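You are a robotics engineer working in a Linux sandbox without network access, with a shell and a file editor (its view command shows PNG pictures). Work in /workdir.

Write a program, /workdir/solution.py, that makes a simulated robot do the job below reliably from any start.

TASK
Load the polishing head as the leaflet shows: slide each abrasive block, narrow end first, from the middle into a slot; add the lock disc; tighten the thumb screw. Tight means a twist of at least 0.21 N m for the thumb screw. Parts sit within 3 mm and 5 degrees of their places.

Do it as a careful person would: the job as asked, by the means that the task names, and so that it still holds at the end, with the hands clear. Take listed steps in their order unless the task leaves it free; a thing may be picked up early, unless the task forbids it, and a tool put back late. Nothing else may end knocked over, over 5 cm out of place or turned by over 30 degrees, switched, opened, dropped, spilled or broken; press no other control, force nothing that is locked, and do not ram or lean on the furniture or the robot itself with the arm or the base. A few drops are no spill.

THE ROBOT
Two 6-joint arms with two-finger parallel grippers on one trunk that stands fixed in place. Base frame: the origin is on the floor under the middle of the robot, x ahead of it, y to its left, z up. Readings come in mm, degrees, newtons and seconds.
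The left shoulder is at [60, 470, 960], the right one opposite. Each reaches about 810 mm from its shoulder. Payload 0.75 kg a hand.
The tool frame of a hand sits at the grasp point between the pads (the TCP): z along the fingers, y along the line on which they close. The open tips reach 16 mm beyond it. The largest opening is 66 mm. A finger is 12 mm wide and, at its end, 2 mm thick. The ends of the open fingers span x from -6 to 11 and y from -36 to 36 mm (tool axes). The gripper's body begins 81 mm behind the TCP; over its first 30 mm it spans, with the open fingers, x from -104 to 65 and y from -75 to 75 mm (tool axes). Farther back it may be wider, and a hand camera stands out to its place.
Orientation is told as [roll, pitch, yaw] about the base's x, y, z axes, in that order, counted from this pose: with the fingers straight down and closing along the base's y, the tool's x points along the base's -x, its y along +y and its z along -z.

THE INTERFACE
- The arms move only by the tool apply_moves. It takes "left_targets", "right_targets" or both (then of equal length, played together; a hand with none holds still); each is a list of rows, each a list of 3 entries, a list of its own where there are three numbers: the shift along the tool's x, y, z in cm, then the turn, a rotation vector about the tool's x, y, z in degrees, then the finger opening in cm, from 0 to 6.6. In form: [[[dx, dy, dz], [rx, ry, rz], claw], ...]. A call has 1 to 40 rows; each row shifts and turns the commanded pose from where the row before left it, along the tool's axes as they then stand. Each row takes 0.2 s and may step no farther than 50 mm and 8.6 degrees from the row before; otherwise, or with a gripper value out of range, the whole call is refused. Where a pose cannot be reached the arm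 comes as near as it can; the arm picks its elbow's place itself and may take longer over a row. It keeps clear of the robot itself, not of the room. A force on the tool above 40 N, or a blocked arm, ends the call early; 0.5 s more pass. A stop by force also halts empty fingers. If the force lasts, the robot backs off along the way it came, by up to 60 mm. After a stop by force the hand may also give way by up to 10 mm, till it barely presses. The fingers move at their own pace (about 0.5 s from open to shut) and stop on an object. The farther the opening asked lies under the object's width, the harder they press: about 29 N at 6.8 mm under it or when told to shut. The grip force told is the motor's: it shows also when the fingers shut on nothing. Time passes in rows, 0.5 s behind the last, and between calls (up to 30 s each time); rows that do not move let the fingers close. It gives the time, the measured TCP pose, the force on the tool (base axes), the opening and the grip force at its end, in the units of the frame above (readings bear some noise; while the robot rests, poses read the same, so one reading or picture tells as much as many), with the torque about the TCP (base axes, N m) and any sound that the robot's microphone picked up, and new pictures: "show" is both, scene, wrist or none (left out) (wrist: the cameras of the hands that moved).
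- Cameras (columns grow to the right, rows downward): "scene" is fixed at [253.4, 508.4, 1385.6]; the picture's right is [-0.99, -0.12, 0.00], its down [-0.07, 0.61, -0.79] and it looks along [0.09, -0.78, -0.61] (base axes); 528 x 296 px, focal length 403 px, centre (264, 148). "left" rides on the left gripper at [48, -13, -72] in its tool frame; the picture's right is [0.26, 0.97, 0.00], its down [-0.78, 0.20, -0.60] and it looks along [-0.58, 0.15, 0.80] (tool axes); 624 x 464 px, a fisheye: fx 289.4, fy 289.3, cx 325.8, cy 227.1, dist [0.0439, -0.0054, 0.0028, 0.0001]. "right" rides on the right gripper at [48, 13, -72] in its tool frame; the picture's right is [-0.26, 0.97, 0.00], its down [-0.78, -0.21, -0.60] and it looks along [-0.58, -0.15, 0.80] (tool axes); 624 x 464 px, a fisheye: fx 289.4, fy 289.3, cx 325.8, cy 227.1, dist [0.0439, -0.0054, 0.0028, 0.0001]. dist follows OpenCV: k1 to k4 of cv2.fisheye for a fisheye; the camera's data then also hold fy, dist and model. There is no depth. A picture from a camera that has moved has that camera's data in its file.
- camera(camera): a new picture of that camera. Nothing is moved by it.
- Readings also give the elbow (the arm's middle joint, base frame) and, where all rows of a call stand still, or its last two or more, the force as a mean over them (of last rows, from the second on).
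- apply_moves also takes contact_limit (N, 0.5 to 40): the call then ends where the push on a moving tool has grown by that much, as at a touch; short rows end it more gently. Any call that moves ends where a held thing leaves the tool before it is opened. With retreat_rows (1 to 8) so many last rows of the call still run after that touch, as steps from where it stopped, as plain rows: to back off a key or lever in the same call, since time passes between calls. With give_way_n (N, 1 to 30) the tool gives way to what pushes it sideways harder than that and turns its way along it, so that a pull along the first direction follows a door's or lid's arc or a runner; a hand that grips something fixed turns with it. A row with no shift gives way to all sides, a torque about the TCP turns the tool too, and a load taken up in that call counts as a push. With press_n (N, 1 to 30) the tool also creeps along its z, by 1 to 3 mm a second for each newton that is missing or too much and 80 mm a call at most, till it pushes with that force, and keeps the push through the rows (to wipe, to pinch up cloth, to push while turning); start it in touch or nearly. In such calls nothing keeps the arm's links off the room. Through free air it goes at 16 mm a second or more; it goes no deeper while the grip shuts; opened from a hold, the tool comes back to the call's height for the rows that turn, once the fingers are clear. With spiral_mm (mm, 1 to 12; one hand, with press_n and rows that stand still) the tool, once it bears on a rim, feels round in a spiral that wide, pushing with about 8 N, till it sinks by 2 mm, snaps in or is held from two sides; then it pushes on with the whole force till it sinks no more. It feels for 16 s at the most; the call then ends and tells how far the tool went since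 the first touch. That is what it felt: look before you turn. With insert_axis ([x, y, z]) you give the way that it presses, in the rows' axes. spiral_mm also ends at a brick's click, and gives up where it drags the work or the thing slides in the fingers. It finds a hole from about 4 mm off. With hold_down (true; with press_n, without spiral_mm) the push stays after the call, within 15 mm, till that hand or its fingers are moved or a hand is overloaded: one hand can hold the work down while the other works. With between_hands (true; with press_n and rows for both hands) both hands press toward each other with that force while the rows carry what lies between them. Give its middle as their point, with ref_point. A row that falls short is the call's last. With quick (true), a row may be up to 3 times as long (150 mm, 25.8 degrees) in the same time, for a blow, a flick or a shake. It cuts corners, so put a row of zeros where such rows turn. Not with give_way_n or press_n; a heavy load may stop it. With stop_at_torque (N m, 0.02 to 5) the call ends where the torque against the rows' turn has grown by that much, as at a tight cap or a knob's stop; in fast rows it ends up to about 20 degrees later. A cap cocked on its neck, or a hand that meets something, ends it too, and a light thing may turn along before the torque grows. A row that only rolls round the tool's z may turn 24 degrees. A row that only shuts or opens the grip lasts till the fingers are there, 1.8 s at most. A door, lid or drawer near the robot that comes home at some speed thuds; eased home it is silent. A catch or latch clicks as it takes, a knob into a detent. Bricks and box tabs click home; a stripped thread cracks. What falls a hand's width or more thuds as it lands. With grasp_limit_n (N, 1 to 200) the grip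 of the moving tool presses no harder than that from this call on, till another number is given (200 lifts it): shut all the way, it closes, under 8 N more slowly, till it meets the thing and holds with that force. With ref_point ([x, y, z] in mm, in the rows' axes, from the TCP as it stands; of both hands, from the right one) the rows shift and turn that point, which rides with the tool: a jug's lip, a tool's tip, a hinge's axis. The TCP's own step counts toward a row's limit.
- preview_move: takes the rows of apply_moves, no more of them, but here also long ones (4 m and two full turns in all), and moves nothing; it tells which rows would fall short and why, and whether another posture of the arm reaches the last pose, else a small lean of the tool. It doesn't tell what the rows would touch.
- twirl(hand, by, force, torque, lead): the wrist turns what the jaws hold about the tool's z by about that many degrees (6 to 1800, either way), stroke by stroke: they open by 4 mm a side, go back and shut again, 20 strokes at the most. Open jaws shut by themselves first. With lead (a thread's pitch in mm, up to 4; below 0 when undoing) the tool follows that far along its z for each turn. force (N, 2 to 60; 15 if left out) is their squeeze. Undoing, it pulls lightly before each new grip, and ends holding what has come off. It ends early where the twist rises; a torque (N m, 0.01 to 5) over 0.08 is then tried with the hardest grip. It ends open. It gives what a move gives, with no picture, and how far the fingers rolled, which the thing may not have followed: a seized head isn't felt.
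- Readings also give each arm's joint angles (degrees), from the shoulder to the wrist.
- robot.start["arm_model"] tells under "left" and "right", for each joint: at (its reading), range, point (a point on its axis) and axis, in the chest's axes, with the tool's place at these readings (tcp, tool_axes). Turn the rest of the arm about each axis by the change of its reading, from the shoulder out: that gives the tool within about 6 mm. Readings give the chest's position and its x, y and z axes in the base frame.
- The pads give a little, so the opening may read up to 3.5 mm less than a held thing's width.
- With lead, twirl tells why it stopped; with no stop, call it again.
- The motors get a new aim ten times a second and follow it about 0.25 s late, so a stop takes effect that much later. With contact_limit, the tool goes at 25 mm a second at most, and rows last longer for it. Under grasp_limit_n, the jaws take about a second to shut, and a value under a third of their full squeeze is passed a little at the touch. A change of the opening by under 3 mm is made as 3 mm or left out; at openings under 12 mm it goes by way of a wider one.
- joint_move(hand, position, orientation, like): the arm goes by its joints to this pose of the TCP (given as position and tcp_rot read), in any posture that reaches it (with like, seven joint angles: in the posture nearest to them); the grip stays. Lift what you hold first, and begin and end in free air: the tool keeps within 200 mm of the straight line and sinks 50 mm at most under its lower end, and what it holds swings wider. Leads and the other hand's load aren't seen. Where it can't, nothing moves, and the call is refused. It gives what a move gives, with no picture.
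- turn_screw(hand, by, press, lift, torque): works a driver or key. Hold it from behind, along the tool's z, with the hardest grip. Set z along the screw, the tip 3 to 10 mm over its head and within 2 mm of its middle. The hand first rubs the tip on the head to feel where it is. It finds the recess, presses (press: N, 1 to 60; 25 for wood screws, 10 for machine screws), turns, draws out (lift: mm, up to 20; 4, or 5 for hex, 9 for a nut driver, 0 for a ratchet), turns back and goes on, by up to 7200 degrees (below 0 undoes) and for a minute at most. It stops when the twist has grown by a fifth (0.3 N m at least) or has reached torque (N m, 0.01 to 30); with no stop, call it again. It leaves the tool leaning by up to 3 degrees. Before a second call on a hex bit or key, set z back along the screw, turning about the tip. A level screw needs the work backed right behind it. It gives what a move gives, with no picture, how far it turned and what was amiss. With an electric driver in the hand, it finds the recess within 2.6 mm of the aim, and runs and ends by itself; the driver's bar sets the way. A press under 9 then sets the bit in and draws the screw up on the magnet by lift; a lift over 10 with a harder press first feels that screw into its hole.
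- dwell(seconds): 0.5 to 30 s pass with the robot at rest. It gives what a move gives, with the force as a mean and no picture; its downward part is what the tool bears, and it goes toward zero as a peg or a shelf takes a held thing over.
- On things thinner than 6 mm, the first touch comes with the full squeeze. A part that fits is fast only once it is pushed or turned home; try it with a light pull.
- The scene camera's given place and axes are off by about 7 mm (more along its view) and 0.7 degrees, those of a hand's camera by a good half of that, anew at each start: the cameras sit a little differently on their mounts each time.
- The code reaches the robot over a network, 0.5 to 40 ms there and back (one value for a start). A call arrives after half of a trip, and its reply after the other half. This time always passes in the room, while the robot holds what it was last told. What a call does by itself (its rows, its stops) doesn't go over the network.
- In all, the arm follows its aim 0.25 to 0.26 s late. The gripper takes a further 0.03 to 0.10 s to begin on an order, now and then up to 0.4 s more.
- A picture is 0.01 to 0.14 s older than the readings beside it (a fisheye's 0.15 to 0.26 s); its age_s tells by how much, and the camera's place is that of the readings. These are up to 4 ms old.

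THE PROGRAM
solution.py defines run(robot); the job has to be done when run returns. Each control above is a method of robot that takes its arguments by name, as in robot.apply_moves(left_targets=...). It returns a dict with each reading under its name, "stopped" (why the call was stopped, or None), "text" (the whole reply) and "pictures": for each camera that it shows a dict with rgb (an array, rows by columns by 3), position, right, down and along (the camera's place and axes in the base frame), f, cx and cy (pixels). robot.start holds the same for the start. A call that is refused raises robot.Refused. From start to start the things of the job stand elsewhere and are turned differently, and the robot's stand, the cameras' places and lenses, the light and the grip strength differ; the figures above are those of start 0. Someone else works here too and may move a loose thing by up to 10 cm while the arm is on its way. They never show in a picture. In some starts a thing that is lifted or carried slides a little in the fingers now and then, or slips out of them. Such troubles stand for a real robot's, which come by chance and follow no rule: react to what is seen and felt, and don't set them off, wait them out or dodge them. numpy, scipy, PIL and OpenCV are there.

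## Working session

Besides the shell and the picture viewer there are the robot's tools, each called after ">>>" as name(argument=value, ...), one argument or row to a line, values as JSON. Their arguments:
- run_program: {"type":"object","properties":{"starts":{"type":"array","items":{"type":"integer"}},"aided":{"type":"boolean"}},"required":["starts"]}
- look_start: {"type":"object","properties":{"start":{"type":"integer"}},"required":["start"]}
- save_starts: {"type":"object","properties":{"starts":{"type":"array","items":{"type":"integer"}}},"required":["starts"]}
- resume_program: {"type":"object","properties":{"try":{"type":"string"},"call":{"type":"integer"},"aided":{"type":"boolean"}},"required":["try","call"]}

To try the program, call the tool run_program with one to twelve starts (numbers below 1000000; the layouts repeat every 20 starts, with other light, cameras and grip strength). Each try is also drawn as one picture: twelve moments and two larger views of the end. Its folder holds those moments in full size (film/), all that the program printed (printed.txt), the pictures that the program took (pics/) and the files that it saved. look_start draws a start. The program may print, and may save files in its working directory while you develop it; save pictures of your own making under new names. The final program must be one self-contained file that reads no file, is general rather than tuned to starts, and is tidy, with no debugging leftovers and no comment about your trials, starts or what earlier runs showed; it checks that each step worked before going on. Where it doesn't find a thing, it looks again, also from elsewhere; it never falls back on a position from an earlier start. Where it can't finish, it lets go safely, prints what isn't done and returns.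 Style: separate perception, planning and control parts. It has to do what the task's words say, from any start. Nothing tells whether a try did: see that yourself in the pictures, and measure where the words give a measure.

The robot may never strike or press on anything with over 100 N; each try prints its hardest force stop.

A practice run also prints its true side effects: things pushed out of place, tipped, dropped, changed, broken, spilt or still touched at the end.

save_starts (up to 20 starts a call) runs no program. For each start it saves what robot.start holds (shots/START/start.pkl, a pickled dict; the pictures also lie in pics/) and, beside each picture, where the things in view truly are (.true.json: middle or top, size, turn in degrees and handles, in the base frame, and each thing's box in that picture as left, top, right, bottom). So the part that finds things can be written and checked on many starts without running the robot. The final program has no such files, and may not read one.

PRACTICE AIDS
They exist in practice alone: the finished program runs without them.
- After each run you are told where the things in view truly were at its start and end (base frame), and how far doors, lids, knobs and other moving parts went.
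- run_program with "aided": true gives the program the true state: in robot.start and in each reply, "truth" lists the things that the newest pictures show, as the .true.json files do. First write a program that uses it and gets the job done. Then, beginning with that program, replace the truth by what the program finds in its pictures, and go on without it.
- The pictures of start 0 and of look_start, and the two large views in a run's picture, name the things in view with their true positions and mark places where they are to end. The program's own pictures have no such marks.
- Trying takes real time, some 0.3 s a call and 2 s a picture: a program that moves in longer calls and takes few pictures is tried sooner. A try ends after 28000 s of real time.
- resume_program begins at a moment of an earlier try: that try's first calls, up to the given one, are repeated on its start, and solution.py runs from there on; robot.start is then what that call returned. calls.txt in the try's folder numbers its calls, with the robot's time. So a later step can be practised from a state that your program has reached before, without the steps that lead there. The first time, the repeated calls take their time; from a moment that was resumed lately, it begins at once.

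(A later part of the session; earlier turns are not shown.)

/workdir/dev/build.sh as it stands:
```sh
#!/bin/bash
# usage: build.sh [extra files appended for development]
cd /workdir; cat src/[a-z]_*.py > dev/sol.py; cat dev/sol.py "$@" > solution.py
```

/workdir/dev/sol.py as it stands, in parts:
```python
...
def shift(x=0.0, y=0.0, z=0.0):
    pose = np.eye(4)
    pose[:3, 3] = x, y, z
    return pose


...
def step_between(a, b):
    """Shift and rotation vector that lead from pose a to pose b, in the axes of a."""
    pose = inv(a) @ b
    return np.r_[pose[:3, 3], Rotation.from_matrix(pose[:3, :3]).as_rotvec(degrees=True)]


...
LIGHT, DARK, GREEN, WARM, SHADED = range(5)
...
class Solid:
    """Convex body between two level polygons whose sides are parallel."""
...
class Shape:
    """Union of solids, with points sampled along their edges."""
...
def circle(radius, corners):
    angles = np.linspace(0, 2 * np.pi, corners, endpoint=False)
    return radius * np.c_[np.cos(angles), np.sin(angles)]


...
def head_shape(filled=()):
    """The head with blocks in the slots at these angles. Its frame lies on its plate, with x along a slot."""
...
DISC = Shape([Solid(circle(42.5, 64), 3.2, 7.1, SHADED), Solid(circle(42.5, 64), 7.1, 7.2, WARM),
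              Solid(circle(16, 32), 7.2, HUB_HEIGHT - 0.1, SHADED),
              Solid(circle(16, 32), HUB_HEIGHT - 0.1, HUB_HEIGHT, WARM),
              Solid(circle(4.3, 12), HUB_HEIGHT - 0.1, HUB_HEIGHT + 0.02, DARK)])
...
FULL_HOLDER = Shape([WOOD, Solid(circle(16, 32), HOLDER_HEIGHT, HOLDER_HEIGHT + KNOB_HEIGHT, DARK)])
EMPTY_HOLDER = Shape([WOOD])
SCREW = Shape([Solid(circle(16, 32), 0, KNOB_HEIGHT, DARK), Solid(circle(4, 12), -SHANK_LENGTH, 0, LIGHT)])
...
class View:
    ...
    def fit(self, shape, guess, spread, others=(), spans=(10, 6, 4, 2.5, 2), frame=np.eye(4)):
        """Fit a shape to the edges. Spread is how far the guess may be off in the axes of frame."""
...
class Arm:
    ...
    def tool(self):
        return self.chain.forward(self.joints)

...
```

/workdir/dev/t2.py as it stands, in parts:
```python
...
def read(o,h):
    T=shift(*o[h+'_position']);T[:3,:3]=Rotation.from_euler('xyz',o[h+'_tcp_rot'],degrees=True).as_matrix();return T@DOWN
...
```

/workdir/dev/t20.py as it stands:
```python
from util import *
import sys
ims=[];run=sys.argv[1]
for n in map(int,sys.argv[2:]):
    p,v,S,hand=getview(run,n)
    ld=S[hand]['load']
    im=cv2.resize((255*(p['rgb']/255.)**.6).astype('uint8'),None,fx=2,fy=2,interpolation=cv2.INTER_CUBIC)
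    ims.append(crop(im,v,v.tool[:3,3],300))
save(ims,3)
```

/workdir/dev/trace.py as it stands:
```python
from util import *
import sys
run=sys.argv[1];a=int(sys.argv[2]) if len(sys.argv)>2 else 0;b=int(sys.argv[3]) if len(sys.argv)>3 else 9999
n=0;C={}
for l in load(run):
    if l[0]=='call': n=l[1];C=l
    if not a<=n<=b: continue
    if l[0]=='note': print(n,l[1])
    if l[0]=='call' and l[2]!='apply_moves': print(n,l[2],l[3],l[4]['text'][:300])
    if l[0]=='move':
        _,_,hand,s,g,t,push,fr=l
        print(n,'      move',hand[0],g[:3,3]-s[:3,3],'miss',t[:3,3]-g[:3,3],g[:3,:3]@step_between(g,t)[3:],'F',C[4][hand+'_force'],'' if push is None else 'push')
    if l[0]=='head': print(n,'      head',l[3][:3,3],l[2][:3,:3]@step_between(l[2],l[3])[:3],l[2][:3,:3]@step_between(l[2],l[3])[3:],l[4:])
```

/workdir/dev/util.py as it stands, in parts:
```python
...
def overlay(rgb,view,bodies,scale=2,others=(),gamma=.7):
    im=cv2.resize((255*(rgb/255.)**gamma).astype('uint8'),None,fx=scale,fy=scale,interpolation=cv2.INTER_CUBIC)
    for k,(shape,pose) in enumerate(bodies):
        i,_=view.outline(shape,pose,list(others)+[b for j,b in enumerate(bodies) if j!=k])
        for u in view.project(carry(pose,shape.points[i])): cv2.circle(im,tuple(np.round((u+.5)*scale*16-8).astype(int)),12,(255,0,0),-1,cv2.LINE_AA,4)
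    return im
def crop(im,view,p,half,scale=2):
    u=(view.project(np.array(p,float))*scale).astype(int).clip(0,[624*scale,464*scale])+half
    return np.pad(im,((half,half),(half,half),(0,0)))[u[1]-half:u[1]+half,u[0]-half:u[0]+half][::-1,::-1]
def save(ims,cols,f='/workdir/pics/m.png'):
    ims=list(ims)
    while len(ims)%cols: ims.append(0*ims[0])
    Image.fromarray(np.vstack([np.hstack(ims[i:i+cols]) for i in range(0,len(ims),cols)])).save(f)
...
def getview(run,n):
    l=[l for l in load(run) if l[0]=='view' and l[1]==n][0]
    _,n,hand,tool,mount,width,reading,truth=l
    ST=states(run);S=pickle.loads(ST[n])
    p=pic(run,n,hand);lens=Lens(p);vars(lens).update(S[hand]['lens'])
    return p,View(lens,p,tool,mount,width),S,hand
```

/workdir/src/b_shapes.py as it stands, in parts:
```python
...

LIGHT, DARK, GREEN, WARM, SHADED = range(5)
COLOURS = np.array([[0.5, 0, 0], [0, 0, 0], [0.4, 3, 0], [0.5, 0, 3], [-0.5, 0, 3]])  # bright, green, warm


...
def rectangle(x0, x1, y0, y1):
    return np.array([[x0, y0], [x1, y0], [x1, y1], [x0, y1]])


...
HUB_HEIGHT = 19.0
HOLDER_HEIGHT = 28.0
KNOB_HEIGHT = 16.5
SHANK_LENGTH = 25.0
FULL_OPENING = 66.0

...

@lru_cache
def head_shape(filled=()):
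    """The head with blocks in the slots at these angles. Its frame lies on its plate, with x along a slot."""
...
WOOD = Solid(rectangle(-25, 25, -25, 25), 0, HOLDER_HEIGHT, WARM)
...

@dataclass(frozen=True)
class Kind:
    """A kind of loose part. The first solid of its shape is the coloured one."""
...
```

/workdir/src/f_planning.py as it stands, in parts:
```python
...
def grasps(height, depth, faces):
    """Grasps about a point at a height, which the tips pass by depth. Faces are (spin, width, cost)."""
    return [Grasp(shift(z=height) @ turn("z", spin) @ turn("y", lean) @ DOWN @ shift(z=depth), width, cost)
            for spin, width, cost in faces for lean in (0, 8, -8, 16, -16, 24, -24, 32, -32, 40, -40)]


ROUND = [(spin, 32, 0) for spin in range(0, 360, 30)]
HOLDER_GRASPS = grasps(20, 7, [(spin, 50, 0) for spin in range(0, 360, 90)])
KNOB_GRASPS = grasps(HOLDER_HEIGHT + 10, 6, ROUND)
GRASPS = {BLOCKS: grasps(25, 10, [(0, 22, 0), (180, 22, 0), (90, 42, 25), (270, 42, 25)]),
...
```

```bash
cd /workdir/dev; python trace.py 019_start8;python t20.py 019_start8 5 7 10 12 16 25
```

```text
0 39.78148705709569 [  3.1   -0.83  33.17  -5.24 -39.77 -14.38]
0 take left holder with the thumb screw [455.04 156.19 714.64] 1 lead 0.0 spin -15 lean 40 False
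1       move r [-205.7  -294.09  154.65] miss [ 3.6  -1.95  8.48] [ 0.23 -1.79 -0.15] F [5.0, 3.2, 1.3] 
3       move l [ 178.37 -245.84 -194.29] miss [-4.08 -1.4  -5.08] [-0.4   0.78  0.2 ] F [-4.6, 5.8, 3.1] 
5   seen True [ 0.28 -2.22  2.26 -0.03  0.35 -0.12] 0.0
6       move l [  4.99  -0.71 -37.49] miss [-1.1  -0.21 -0.54] [ 0.05  0.3  -0.16] F [-5.8, 4.5, 6.3] 
7   seen True [-0.21  0.03  0.16  0.16  0.13  0.04] 0.0
8       move l [0.87 0.25 0.79] miss [-0.37 -0.58 -0.1 ] [-0.29  0.01 -0.13] F [-3.2, 2.8, -0.7] 
9   shut 29.9 [-1.17  0.64 -0.81 -0.17  0.4   0.58]
11       move l [ 0. -0. 40.] miss [-1.83  2.34 -4.75] [0.46 0.51 0.02] F [5.1, -3.2, -7.0] 
13       move l [-0.    0.   79.76] miss [ 0.38  1.14 -0.11] [ 0.35 -0.07 -0.07] F [0.0, 0.9, -6.1] 
14       move l [  26.78 -267.74    0.11] miss [-0.49  2.36 -3.22] [0.25 0.4  0.3 ] F [-10.8, 18.3, -1.3] 
15       move l [  0.49  -2.36 -31.05] miss [ 0.43 -0.02 -0.18] [0.23 0.32 0.2 ] F [0.5, 2.3, 2.1] 
16       head [ 479.74 -109.71  761.74] [ 0.39  0.34 -0.31] [-0.08 -0.09 -0.22] ([(0.58, 199, 56)],)
17       move l [ -0.33   0.64 -16.04] miss [0.12 0.24 0.68] [0.18 0.04 0.29] F [2.1, -1.9, 3.6] 
18       move l [-0.36 -0.2  -0.12] miss [ 0.21  0.79 -2.4 ] [ 0.15 -0.16 -0.14] F [6.0, -9.8, -1.7] 
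19       move l [ 0.15 -1.    1.64] miss [-0.17 -0.58  0.79] [-0.17  0.08 -0.06] F [-6.2, 10.0, -0.1] 
20       move l [-0.04  0.79 -0.44] miss [ 0.96 -0.11 -0.11] [-0.05 -0.43 -0.15] F [7.9, -11.6, -0.2] 
21       move l [-0.71 -0.11 -0.38] miss [-1.32  0.45 -0.77] [0.18 0.5  0.24] F [-9.0, 13.1, -1.2] 
22       move l [ 1.2  -0.4   0.95] miss [0.28 0.39 0.53] [0.18 0.02 0.07] F [-8.2, 13.7, -0.7] 
23       move l [-0.44 -0.25 -0.14] miss [-0.09 -0.69  1.44] [-0.1  -0.13 -0.3 ] F [0.1, -0.1, -0.2] 
24       move l [ 0.19  0.64 -1.71] miss [ 0.49 -0.07 -0.36] [-0.03 -0.08  0.1 ] F [4.2, -6.9, 1.2] 
25       head [ 479.65 -109.62  761.89] [-0.1   0.1   0.15] [ 0.06 -0.21 -0.05] ([(0.57, 179, 56)],)
```

View /workdir/pics/m.png

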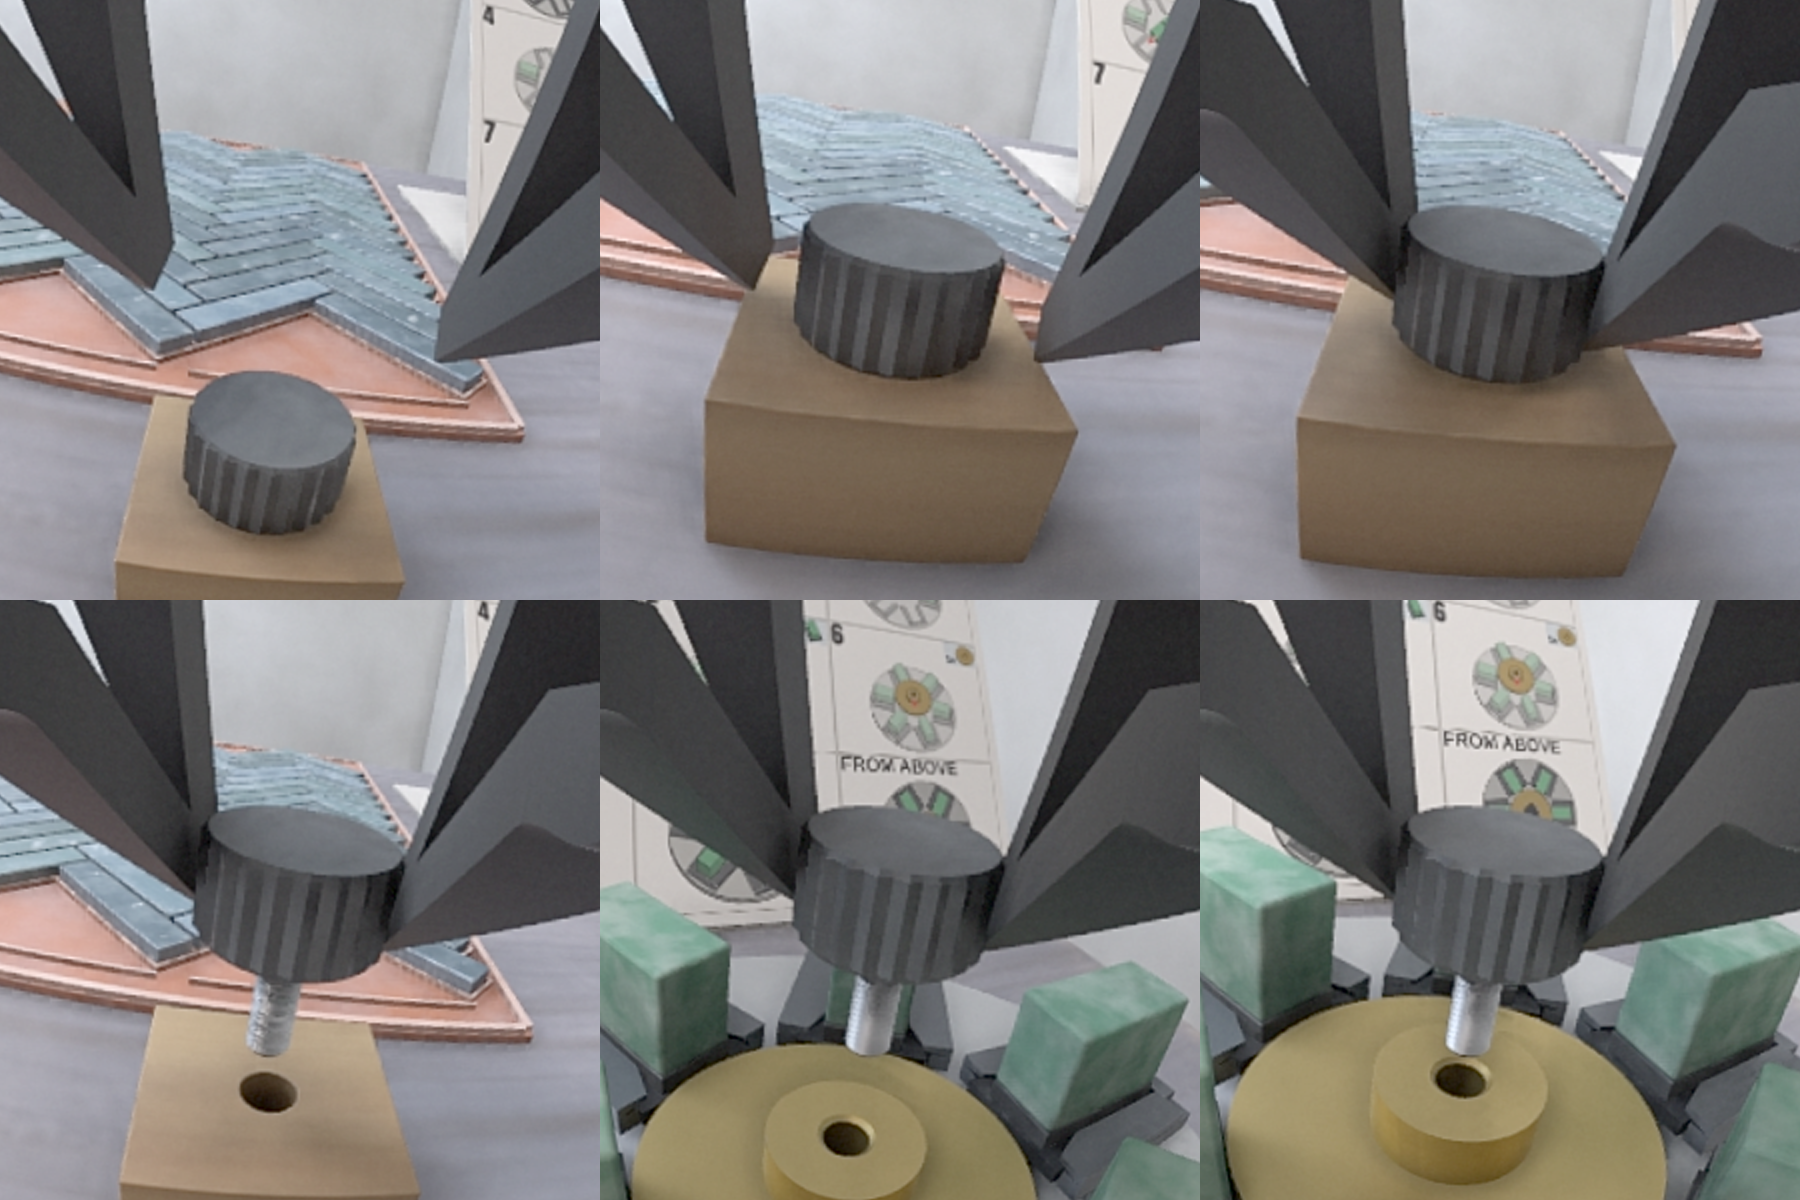

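```bash
cd /workdir/dev; cat > t22.py <<'E'
from util import *
run='019_start8'
V=[]
for n in (10,12,16,25):
    p,v,S,hand=getview(run,n)
    O=[(head_shape(S['filled']),S['head'])]+[(DISC,S['head']@m) for _,m in S['mounted']]
    if n in (10,12):
        H=[pp for k,pp,_ in S['parts'] if 'holder' in k][0]
        f=v.fit(FULL_HOLDER if n==10 else EMPTY_HOLDER,H,(3,3,3,.5,.5,3),[] if n==10 else [(SCREW,v.tool@S[hand]['load'][1])]);O=[(EMPTY_HOLDER,f.pose)];print('holder',f.score,f.count,step_between(H,f.pose), step_between(v.tool@S[hand]['load'][1],f.pose))
    else:
        f=v.fit(DISC,O[1][1],(3,3,3,.5,.5,.01),[O[0],(SCREW,v.tool@S[hand]['load'][1])]);print('disc',f.score,f.count,step_between(O[1][1],f.pose), step_between(S['head'],f.pose));O[1]=(DISC,f.pose)
    V.append([v,v.tool@S[hand]['load'][1],O,p])
def model(x):
    r,h,rs,l,c=x
    return Shape([Solid(circle(r,32),0,h,DARK),Solid(circle(rs,24),c-l,0,LIGHT),Solid(circle(rs-c,24),-l,c-l,LIGHT,circle(rs,24))],1.0)
def score(x,show=False):
    M=model(x);t=[];ims=[]
    for v,P,oth,p in V:
        f=v.fit(M,P,(2,.7,2,.7,2,.7),oth,(6,4,2.5,2),frame=v.tool);t.append(f.score)
        if show:
            print(round(f.score,2),f.count,step_between(P,f.pose))
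            ims.append(crop(overlay(p['rgb'],v,[(M,f.pose)],3,oth),v,f.pose[:3,3],300,3))
    if show: save(ims,2)
    return np.mean(t)
x=np.array([16,16.5,4,25,.6]);score(x,True);best=score(x);print(best)
for st in (.5,.25):
  for i in (0,1,2,3,4):
    for sg in (1,-1):
        ok=False
        while True:
            y=x.copy();y[i]+=sg*st*(.4 if i in (2,4) else 1)
            s=score(y)
            if s>best+5e-4: best,x,ok=s,y,True
            else: break
        if ok: break
    print(i,x,best,flush=True)
score(x,True)
E
OMP_NUM_THREADS=1 python t22.py
```

```text
holder 0.3795797585686176 140 [ 0.5  -0.5   1.78  0.15  0.23 -2.32] [  0.52   0.09 -26.32   0.15   0.23  -2.32]
holder 0.7413525344875181 86 [-0.35  0.27 -0.15 -0.11  0.06  0.04] [  2.28  -2.17 -63.6   -0.58  -0.43   0.01]
disc 0.7555606341099491 254 [-0.87  0.97 -0.28 -0.28  0.16  0.  ] [  1.57   1.37  -0.02  -0.08  -0.61 -44.99]
disc 0.8221635896236393 288 [-0.65  0.89 -0.4  -0.4   0.41  0.  ] [  1.67   1.16  -0.14  -0.1   -0.33 -44.99]
0.8 47 [ 0.72  0.05  1.51  0.15 -0.51 -0.02]
0.55 122 [ 0.25  0.21  0.96 -0.73 -5.89 -0.07]
0.6 136 [ 2.18  0.07  0.99 -0.35 -0.87 -0.04]
0.47 118 [ 0.19  0.1   1.54  0.58  0.24 -0.02]
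0.6030166989676142
0 [15.5 16.5  4.  25.   0.6] 0.6288505116480748
1 [15.5 16.5  4.  25.   0.6] 0.6288505116480748
2 [15.5 16.5  4.  25.   0.6] 0.6288505116480748
3 [15.5 16.5  4.  26.   0.6] 0.6543214229625814
4 [15.5 16.5  4.  26.   0.8] 0.6589193058051191
0 [15.5 16.5  4.  26.   0.8] 0.6589193058051191
1 [15.5 16.5  4.  26.   0.8] 0.6589193058051191
2 [15.5 16.5  4.  26.   0.8] 0.6589193058051191
3 [15.5  16.5   4.   26.25  0.8 ] 0.6673088303584936
4 [15.5  16.5   4.   26.25  0.8 ] 0.6673088303584936
0.66 88 [ 0.12  0.42  1.89  0.02 -0.23 -0.02]
0.74 131 [ 2.52 -0.12  1.   -0.28 -2.97 -0.01]
0.62 135 [ 2.38 -0.12  0.97 -0.45 -3.08 -0.03]
0.65 120 [ 0.16  0.43  1.66 -0.65 -1.13  0.04]
```

View /workdir/pics/m.png

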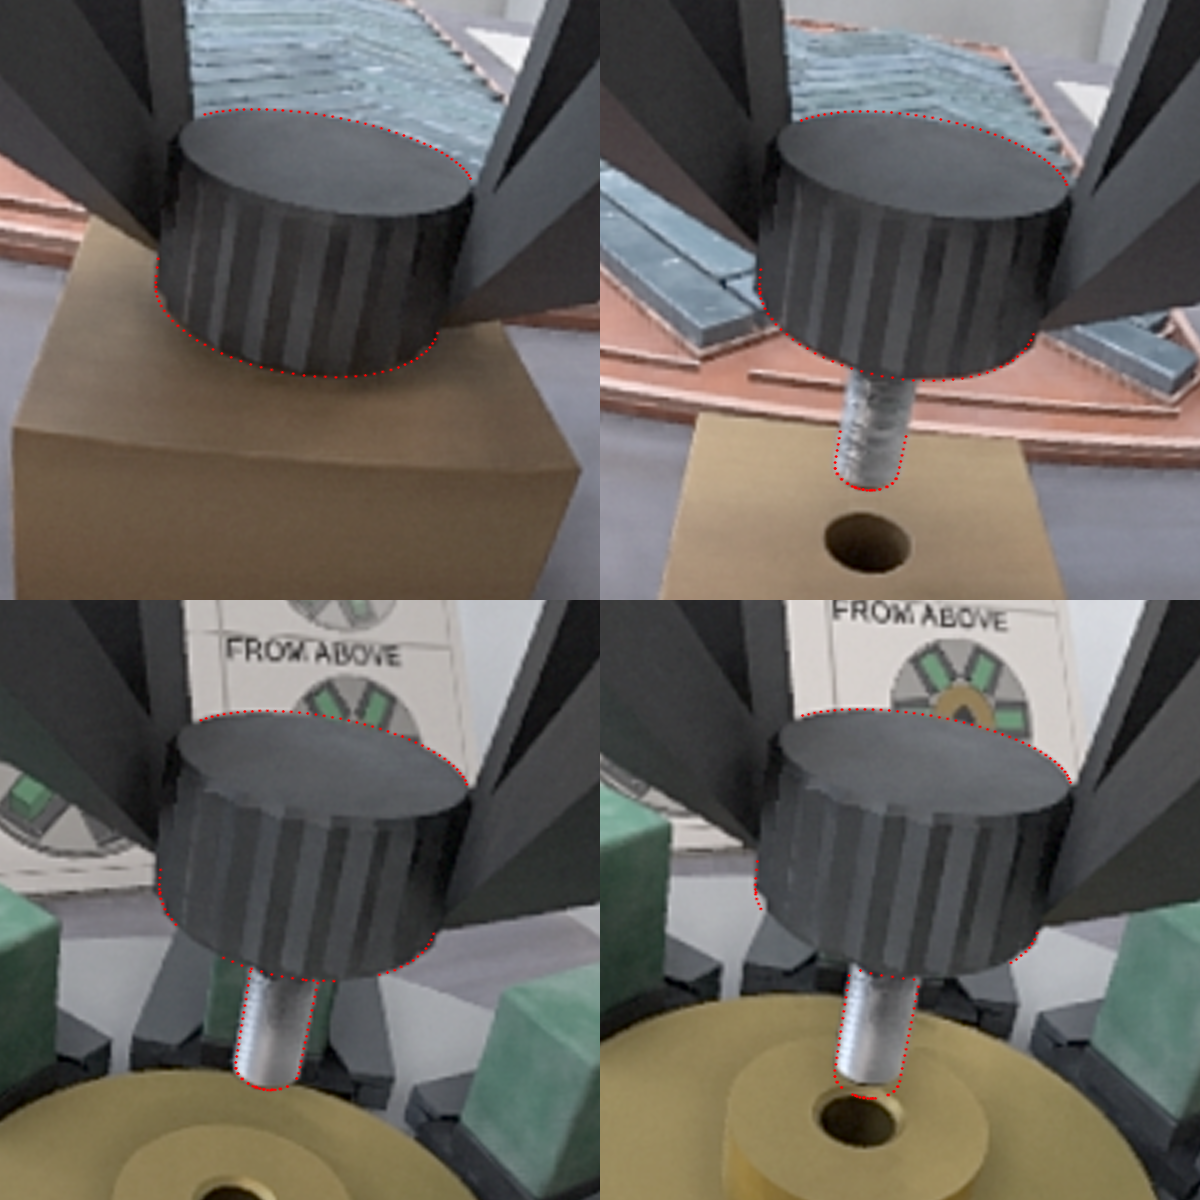

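```bash
cd /workdir && python - <<'E'
p='src/b_shapes.py';s=open(p).read()
s=s.replace('''LIGHT, DARK, GREEN, WARM, SHADED = range(5)
COLOURS = np.array([[0.5, 0, 0], [0, 0, 0], [0.4, 3, 0], [0.5, 0, 3], [-0.5, 0, 3]])  # bright, green, warm
''','''LIGHT, DARK, SLATE, STEEL, GREEN, WARM, SHADED = range(7)
COLOURS = np.array([[0.5, 0, 0], [0, 0, 0], [0.2, 0, 0], [1.5, 0, 0],  # how bright, green and warm
                    [0.4, 3, 0], [0.5, 0, 3], [-0.5, 0, 3]])
''')
s=s.replace('''HOLDER_HEIGHT = 28.0
KNOB_HEIGHT = 16.5
SHANK_LENGTH = 25.0
''','''KNOB_HEIGHT = 16.0
SHANK_LENGTH = 26.0
KNOB_IN_HOLDER = 29.0
''')
a=s.index("WOOD = ");b=s.index("@dataclass(frozen=True)\nclass Kind")
s=s[:a]+'''WOOD = Solid(rectangle(-25, 25, -25, 25), 0, 28, WARM)
FULL_HOLDER = Shape([WOOD, *knob_solids(KNOB_IN_HOLDER)])
EMPTY_HOLDER = Shape([WOOD, Solid(circle(4.5, 12), 27.9, 28.02, DARK)])
SCREW = Shape([*knob_solids(0), Solid(circle(4, 20), 0.8 - SHANK_LENGTH, 0, STEEL),
               Solid(circle(3.2, 20), -SHANK_LENGTH, 0.8 - SHANK_LENGTH, STEEL, circle(4, 20))], 1.2)


'''+s[b:]
s=s.replace('''@lru_cache
def head_shape''','''def knob_solids(bottom):
    top = bottom + KNOB_HEIGHT
    return [Solid(circle(15.6, 32), bottom, top - 0.1, DARK), Solid(circle(15.6, 32), top - 0.1, top, SLATE)]


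@lru_cache
def head_shape''')
open(p,'w').write(s)
p='src/f_planning.py';s=open(p).read()
s=s.replace("grasps(HOLDER_HEIGHT + 10, 6, ROUND)","grasps(KNOB_IN_HOLDER + 8, 5, ROUND)")
open(p,'w').write(s)
s=open('dev/t22.py').read()
a=s.index("def model");b=s.index("def score")
s=s[:a]+'''def model(x):
    r,h,rs,l,c=x
    return Shape([Solid(circle(r,32),0,h-.1,DARK),Solid(circle(r,32),h-.1,h,SLATE),Solid(circle(rs,20),c-l,0,STEEL),Solid(circle(rs-c,20),-l,c-l,STEEL,circle(rs,20))],1.2)
'''+s[b:]
s=s.replace("[16,16.5,4,25,.6]","[15.6,16,4,26,.8]").replace("V.append([v,v.tool@S[hand]['load'][1],O,p])","V.append([v,v.tool@S[hand]['load'][1]@shift(z=2),O,p])")
open('dev/t22.py','w').write(s)
E
dev/build.sh; cd dev; OMP_NUM_THREADS=1 python t22.py
```

```text
holder 0.41355995438804977 214 [ 0.36 -0.34  1.47  0.02  0.36 -1.75] [  0.38   0.25 -26.63   0.02   0.36  -1.75]
holder 0.691921264701738 104 [-0.18  0.25 -0.19 -0.17  0.12  0.06] [  2.45  -2.18 -63.64  -0.63  -0.38   0.03]
disc 0.7678844391969849 254 [-0.88  0.97 -0.26 -0.28  0.18  0.  ] [  1.56   1.38  -0.    -0.07  -0.6  -44.99]
disc 0.8137880577354896 286 [-0.65  0.89 -0.4  -0.39  0.4   0.  ] [  1.67   1.16  -0.14  -0.09  -0.34 -44.99]
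0.64 192 [ 3.31 -0.3  -0.5  -0.04 -0.36  0.02]
0.6 231 [ 3.27 -0.23 -0.51  0.1  -0.27  0.01]
0.6 222 [ 3.03 -0.21 -0.5   0.04 -0.22  0.  ]
0.61 214 [ 3.17 -0.25 -0.57 -0.02 -0.18 -0.  ]
0.6129922177476779
0 [15.6 16.   4.  26.   0.8] 0.6129922177476779
1 [15.6 16.   4.  26.   0.8] 0.6129922177476779
2 [15.6 16.   4.  26.   0.8] 0.6129922177476779
3 [15.6 16.   4.  26.   0.8] 0.6129922177476779
4 [15.6 16.   4.  26.   0.8] 0.6129922177476779
0 [15.6 16.   4.  26.   0.8] 0.6129922177476779
1 [15.6 16.   4.  26.   0.8] 0.6129922177476779
2 [15.6 16.   4.1 26.   0.8] 0.6315412108557616
3 [15.6  16.    4.1  25.75  0.8 ] 0.6345440472952109
4 [15.6  16.    4.1  25.75  0.8 ] 0.6345440472952109
0.64 192 [ 3.31 -0.3  -0.5  -0.04 -0.36  0.02]
0.62 230 [ 3.11 -0.23 -0.47  0.1  -0.19  0.05]
0.63 221 [ 2.96 -0.2  -0.49  0.04 -0.14 -0.01]
0.65 214 [ 3.   -0.21 -0.53  0.06 -0.07  0.01]
```

View /workdir/pics/m.png

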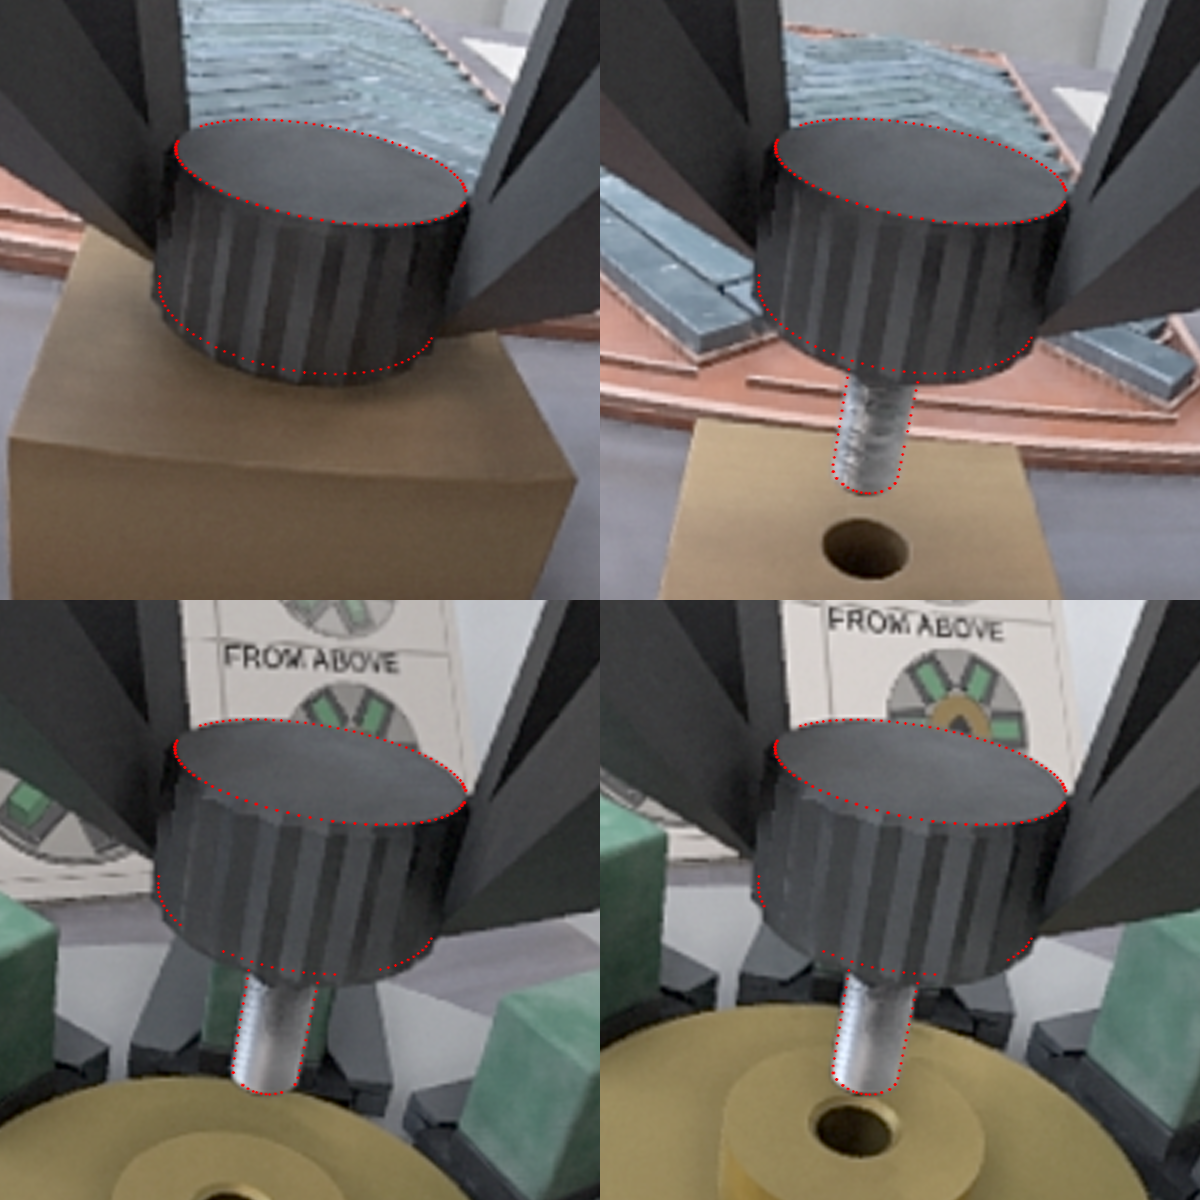

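```bash
cd /workdir/dev; cat > t23.py <<'E'
from util import *
V=[]
for run,ns in (('019_start8',(5,7,10)),('018_start8',(5,7,12))):
  for n in ns:
    p,v,S,hand=getview(run,n)
    H=[pp for k,pp,_ in S['parts'] if 'holder' in k][0]
    V.append([v,v.fit(FULL_HOLDER,H,(3,3,3,.5,.5,3)).pose,[],p])
def model(x):
    rt,r,b,t,c,w,hh=x
    return Shape([Solid(rectangle(-w,w,-w,w),0,hh-.1,SHADED),Solid(rectangle(-w,w,-w,w),hh-.1,hh,WARM),Solid(circle(r,32),b,t-c,DARK),Solid(circle(rt,32),t-c,t,SLATE)],1.2)
def score(x,show=False):
    M=model(x);t=[];ims=[]
    for e in V:
        v,P,oth,p=e
        f=v.fit(M,P,(2,2,2,.5,.5,2),oth,(6,4,2.5,2));t.append(f.score)
        if show:
            print(round(f.score,2),f.count,step_between(P,f.pose));e[1]=f.pose
            ims.append(crop(overlay(p['rgb'],v,[(M,f.pose)],3,oth),v,f.pose[:3,3]+[0,0,25],300,3))
    if show: save(ims,3)
    return np.mean(t)
x=np.array([15,15.7,28,45,.2,25,28]);score(x,True);best=score(x);print(best)
for st in (.5,.25):
  for i in (0,1,2,3,4,5,6):
    for sg in (1,-1):
        ok=False
        while True:
            y=x.copy();y[i]+=sg*st*(.4 if i in (0,1) else 1)
            if y[4]<.05: break
            s=score(y)
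            if s>best+5e-4: best,x,ok=s,y,True
            else: break
        if ok: break
    print(i,x,best,flush=True)
score(x,True)
E
OMP_NUM_THREADS=1 python t23.py
```

```text
0.75 452 [-0.    0.01  0.2   0.07 -0.63  0.06]
0.62 430 [ 0.19  0.01  0.11 -0.13 -1.06  0.18]
0.33 375 [ 0.12  0.02  0.08  0.06 -0.49  0.25]
0.85 363 [-0.03  0.02  0.27  0.1   0.06 -0.01]
0.72 427 [ 0.   -0.02 -0.01  0.08  0.   -0.02]
0.3 386 [ 0.06  0.23  0.39 -0.06 -0.13  0.14]
0.5928474243129268
0 [15.4 15.7 28.  45.   0.2 25.  28. ] 0.6404992406215987
1 [15.4 15.7 28.  45.   0.2 25.  28. ] 0.6404992406215987
2 [15.4 15.7 28.5 45.   0.2 25.  28. ] 0.662184826533256
3 [15.4 15.7 28.5 45.   0.2 25.  28. ] 0.662184826533256
4 [15.4 15.7 28.5 45.   0.2 25.  28. ] 0.662184826533256
5 [15.4 15.7 28.5 45.   0.2 25.  28. ] 0.662184826533256
6 [15.4 15.7 28.5 45.   0.2 25.  28. ] 0.662184826533256
0 [15.5 15.7 28.5 45.   0.2 25.  28. ] 0.7175159984444225
1 [15.5 15.7 28.5 45.   0.2 25.  28. ] 0.7175159984444225
2 [15.5  15.7  28.25 45.    0.2  25.   28.  ] 0.7186619881471308
3 [15.5  15.7  28.25 45.    0.2  25.   28.  ] 0.7186619881471308
4 [15.5  15.7  28.25 45.    0.2  25.   28.  ] 0.7186619881471308
5 [15.5  15.7  28.25 45.    0.2  25.   28.  ] 0.7186619881471308
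6 [15.5  15.7  28.25 45.    0.2  25.   27.75] 0.7349704322314827
0.75 534 [ 0.07 -0.08  0.01 -0.19  0.17 -0.08]
0.7 445 [-0.11 -0.07 -0.06 -0.17  0.45 -0.12]
0.34 406 [-0.14  0.08 -0.07  0.23  0.51  0.11]
0.98 306 [-0.04 -0.04  0.28 -0.18  0.1  -0.01]
0.91 253 [-0.09 -0.1   0.28 -0.3   0.23  0.05]
0.74 251 [ 1.21  1.6   0.54 -0.2   0.3   4.7 ]
```

View /workdir/pics/m.png

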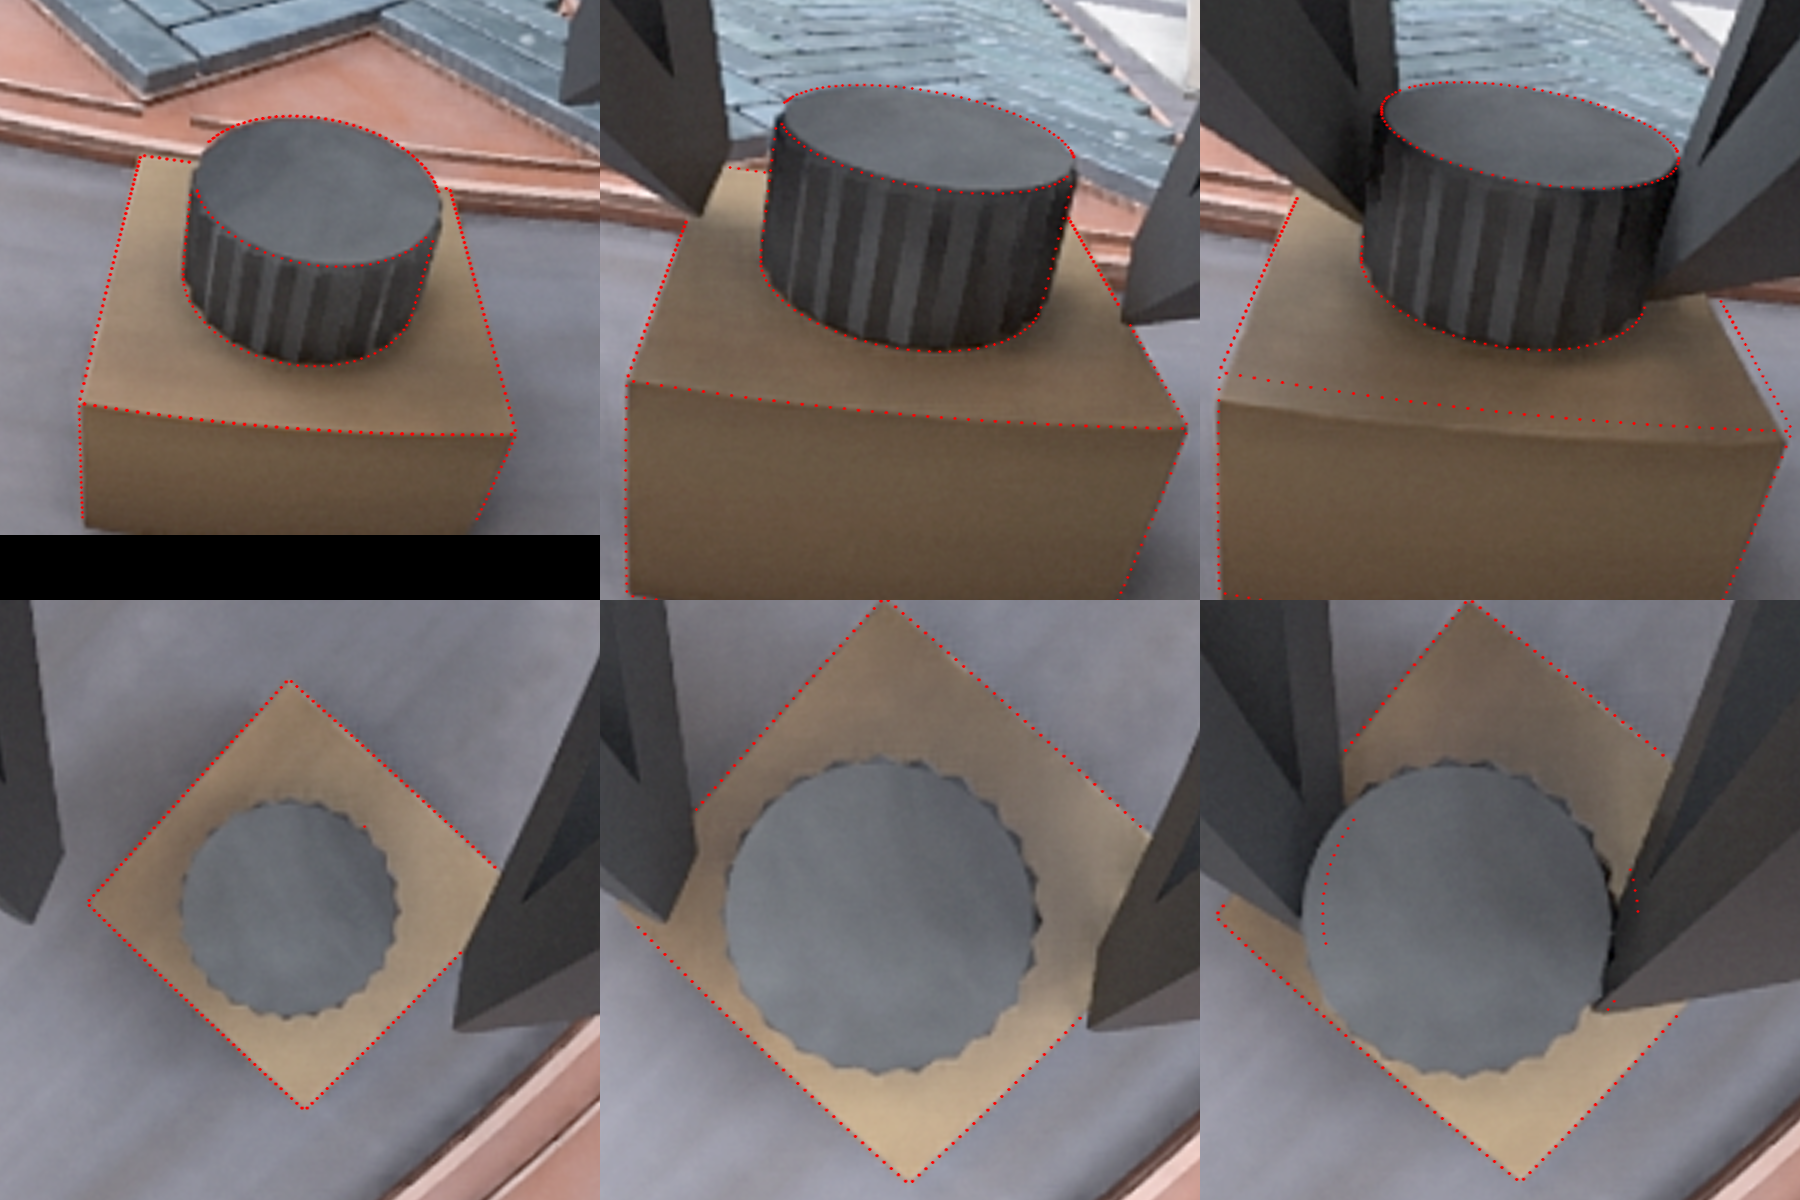

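```bash
cd /workdir && python - <<'E'
p='src/b_shapes.py';s=open(p).read()
s=s.replace('''KNOB_HEIGHT = 16.0
SHANK_LENGTH = 26.0
KNOB_IN_HOLDER = 29.0
''','''KNOB_HEIGHT = 16.7
SHANK_LENGTH = 25.2
KNOB_IN_HOLDER = 28.3
''')
s=s.replace('''    return [Solid(circle(15.6, 32), bottom, top - 0.1, DARK), Solid(circle(15.6, 32), top - 0.1, top, SLATE)]''',
'''    return [Solid(circle(15.7, 32), bottom, top - 0.1, DARK, circle(15.1, 32)),
            Solid(circle(15.1, 32), top - 0.1, top, SLATE)]''')
s=s.replace("circle(4.5, 12), 27.9","circle(5, 12), 27.9")
open(p,'w').write(s)
s=open('dev/t22.py').read()
a=s.index("def model");b=s.index("def score")
s=s[:a]+'''def model(x):
    rt,h,rs,l,c,r=x
    return Shape([Solid(circle(r,32),0,h-.1,DARK,circle(rt,32)),Solid(circle(rt,32),h-.1,h,SLATE),Solid(circle(rs,20),c-l,0,STEEL),Solid(circle(rs-c,20),-l,c-l,STEEL,circle(rs,20))],1.2)
'''+s[b:]
s=s.replace("[15.6,16,4,26,.8]","[15.1,16.7,4,25.2,.8,15.7]").replace("@shift(z=2)","@shift(z=1)").replace("(0,1,2,3,4)","(1,2,3,4,5)")
open('dev/t22.py','w').write(s)
E
dev/build.sh; cd dev; OMP_NUM_THREADS=1 python t22.py
```

```text
holder 0.5036200627153463 164 [ 0.5  -0.43  1.52  0.02 -0.22 -2.07] [  0.53   0.16 -26.59   0.02  -0.22  -2.07]
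holder 0.6403028759176627 104 [-0.21  0.25 -0.24 -0.14 -0.01  0.02] [  2.42  -2.18 -63.7   -0.61  -0.51  -0.01]
disc 0.7678844391969849 254 [-0.88  0.97 -0.26 -0.28  0.18  0.  ] [  1.56   1.38  -0.    -0.07  -0.6  -44.99]
disc 0.8161650678925555 286 [-0.65  0.89 -0.4  -0.4   0.39  0.  ] [  1.67   1.16  -0.14  -0.11  -0.35 -44.99]
0.74 140 [ 0.81  0.11  0.62 -0.   -0.53  0.03]
0.72 188 [ 1.58  0.03  0.51 -0.12 -1.2   0.04]
0.67 175 [ 1.51  0.04  0.43 -0.22 -1.14  0.02]
0.67 168 [ 1.51  0.02  0.42 -0.21 -1.06  0.04]
0.7009972506253808
1 [15.1 16.7  4.  25.2  0.8 15.7] 0.7009972506253808
2 [15.1 16.7  4.  25.2  0.8 15.7] 0.7009972506253808
3 [15.1 16.7  4.  24.2  0.8 15.7] 0.7183918690687512
4 [15.1 16.7  4.  24.2  0.8 15.7] 0.7183918690687512
5 [15.1 16.7  4.  24.2  0.8 15.2] 0.7305065176175243
1 [15.1 17.2  4.  24.2  0.8 15.2] 0.7511656473736635
2 [15.1 17.2  4.  24.2  0.8 15.2] 0.7511656473736635
3 [15.1 17.2  4.  24.2  0.8 15.2] 0.7511656473736635
4 [15.1 17.2  4.  24.2  0.9 15.2] 0.7576178242643469
5 [15.1  17.2   4.   24.2   0.9  14.95] 0.762361082885764
0.88 99 [ 0.54  0.1   0.2  -0.06 -0.44  0.02]
0.74 168 [ 1.11  0.11  0.05  0.01 -0.71  0.01]
0.72 161 [ 0.87  0.12  0.06 -0.08 -0.67  0.04]
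0.71 154 [ 0.95  0.1   0.01 -0.1  -0.61  0.01]
```

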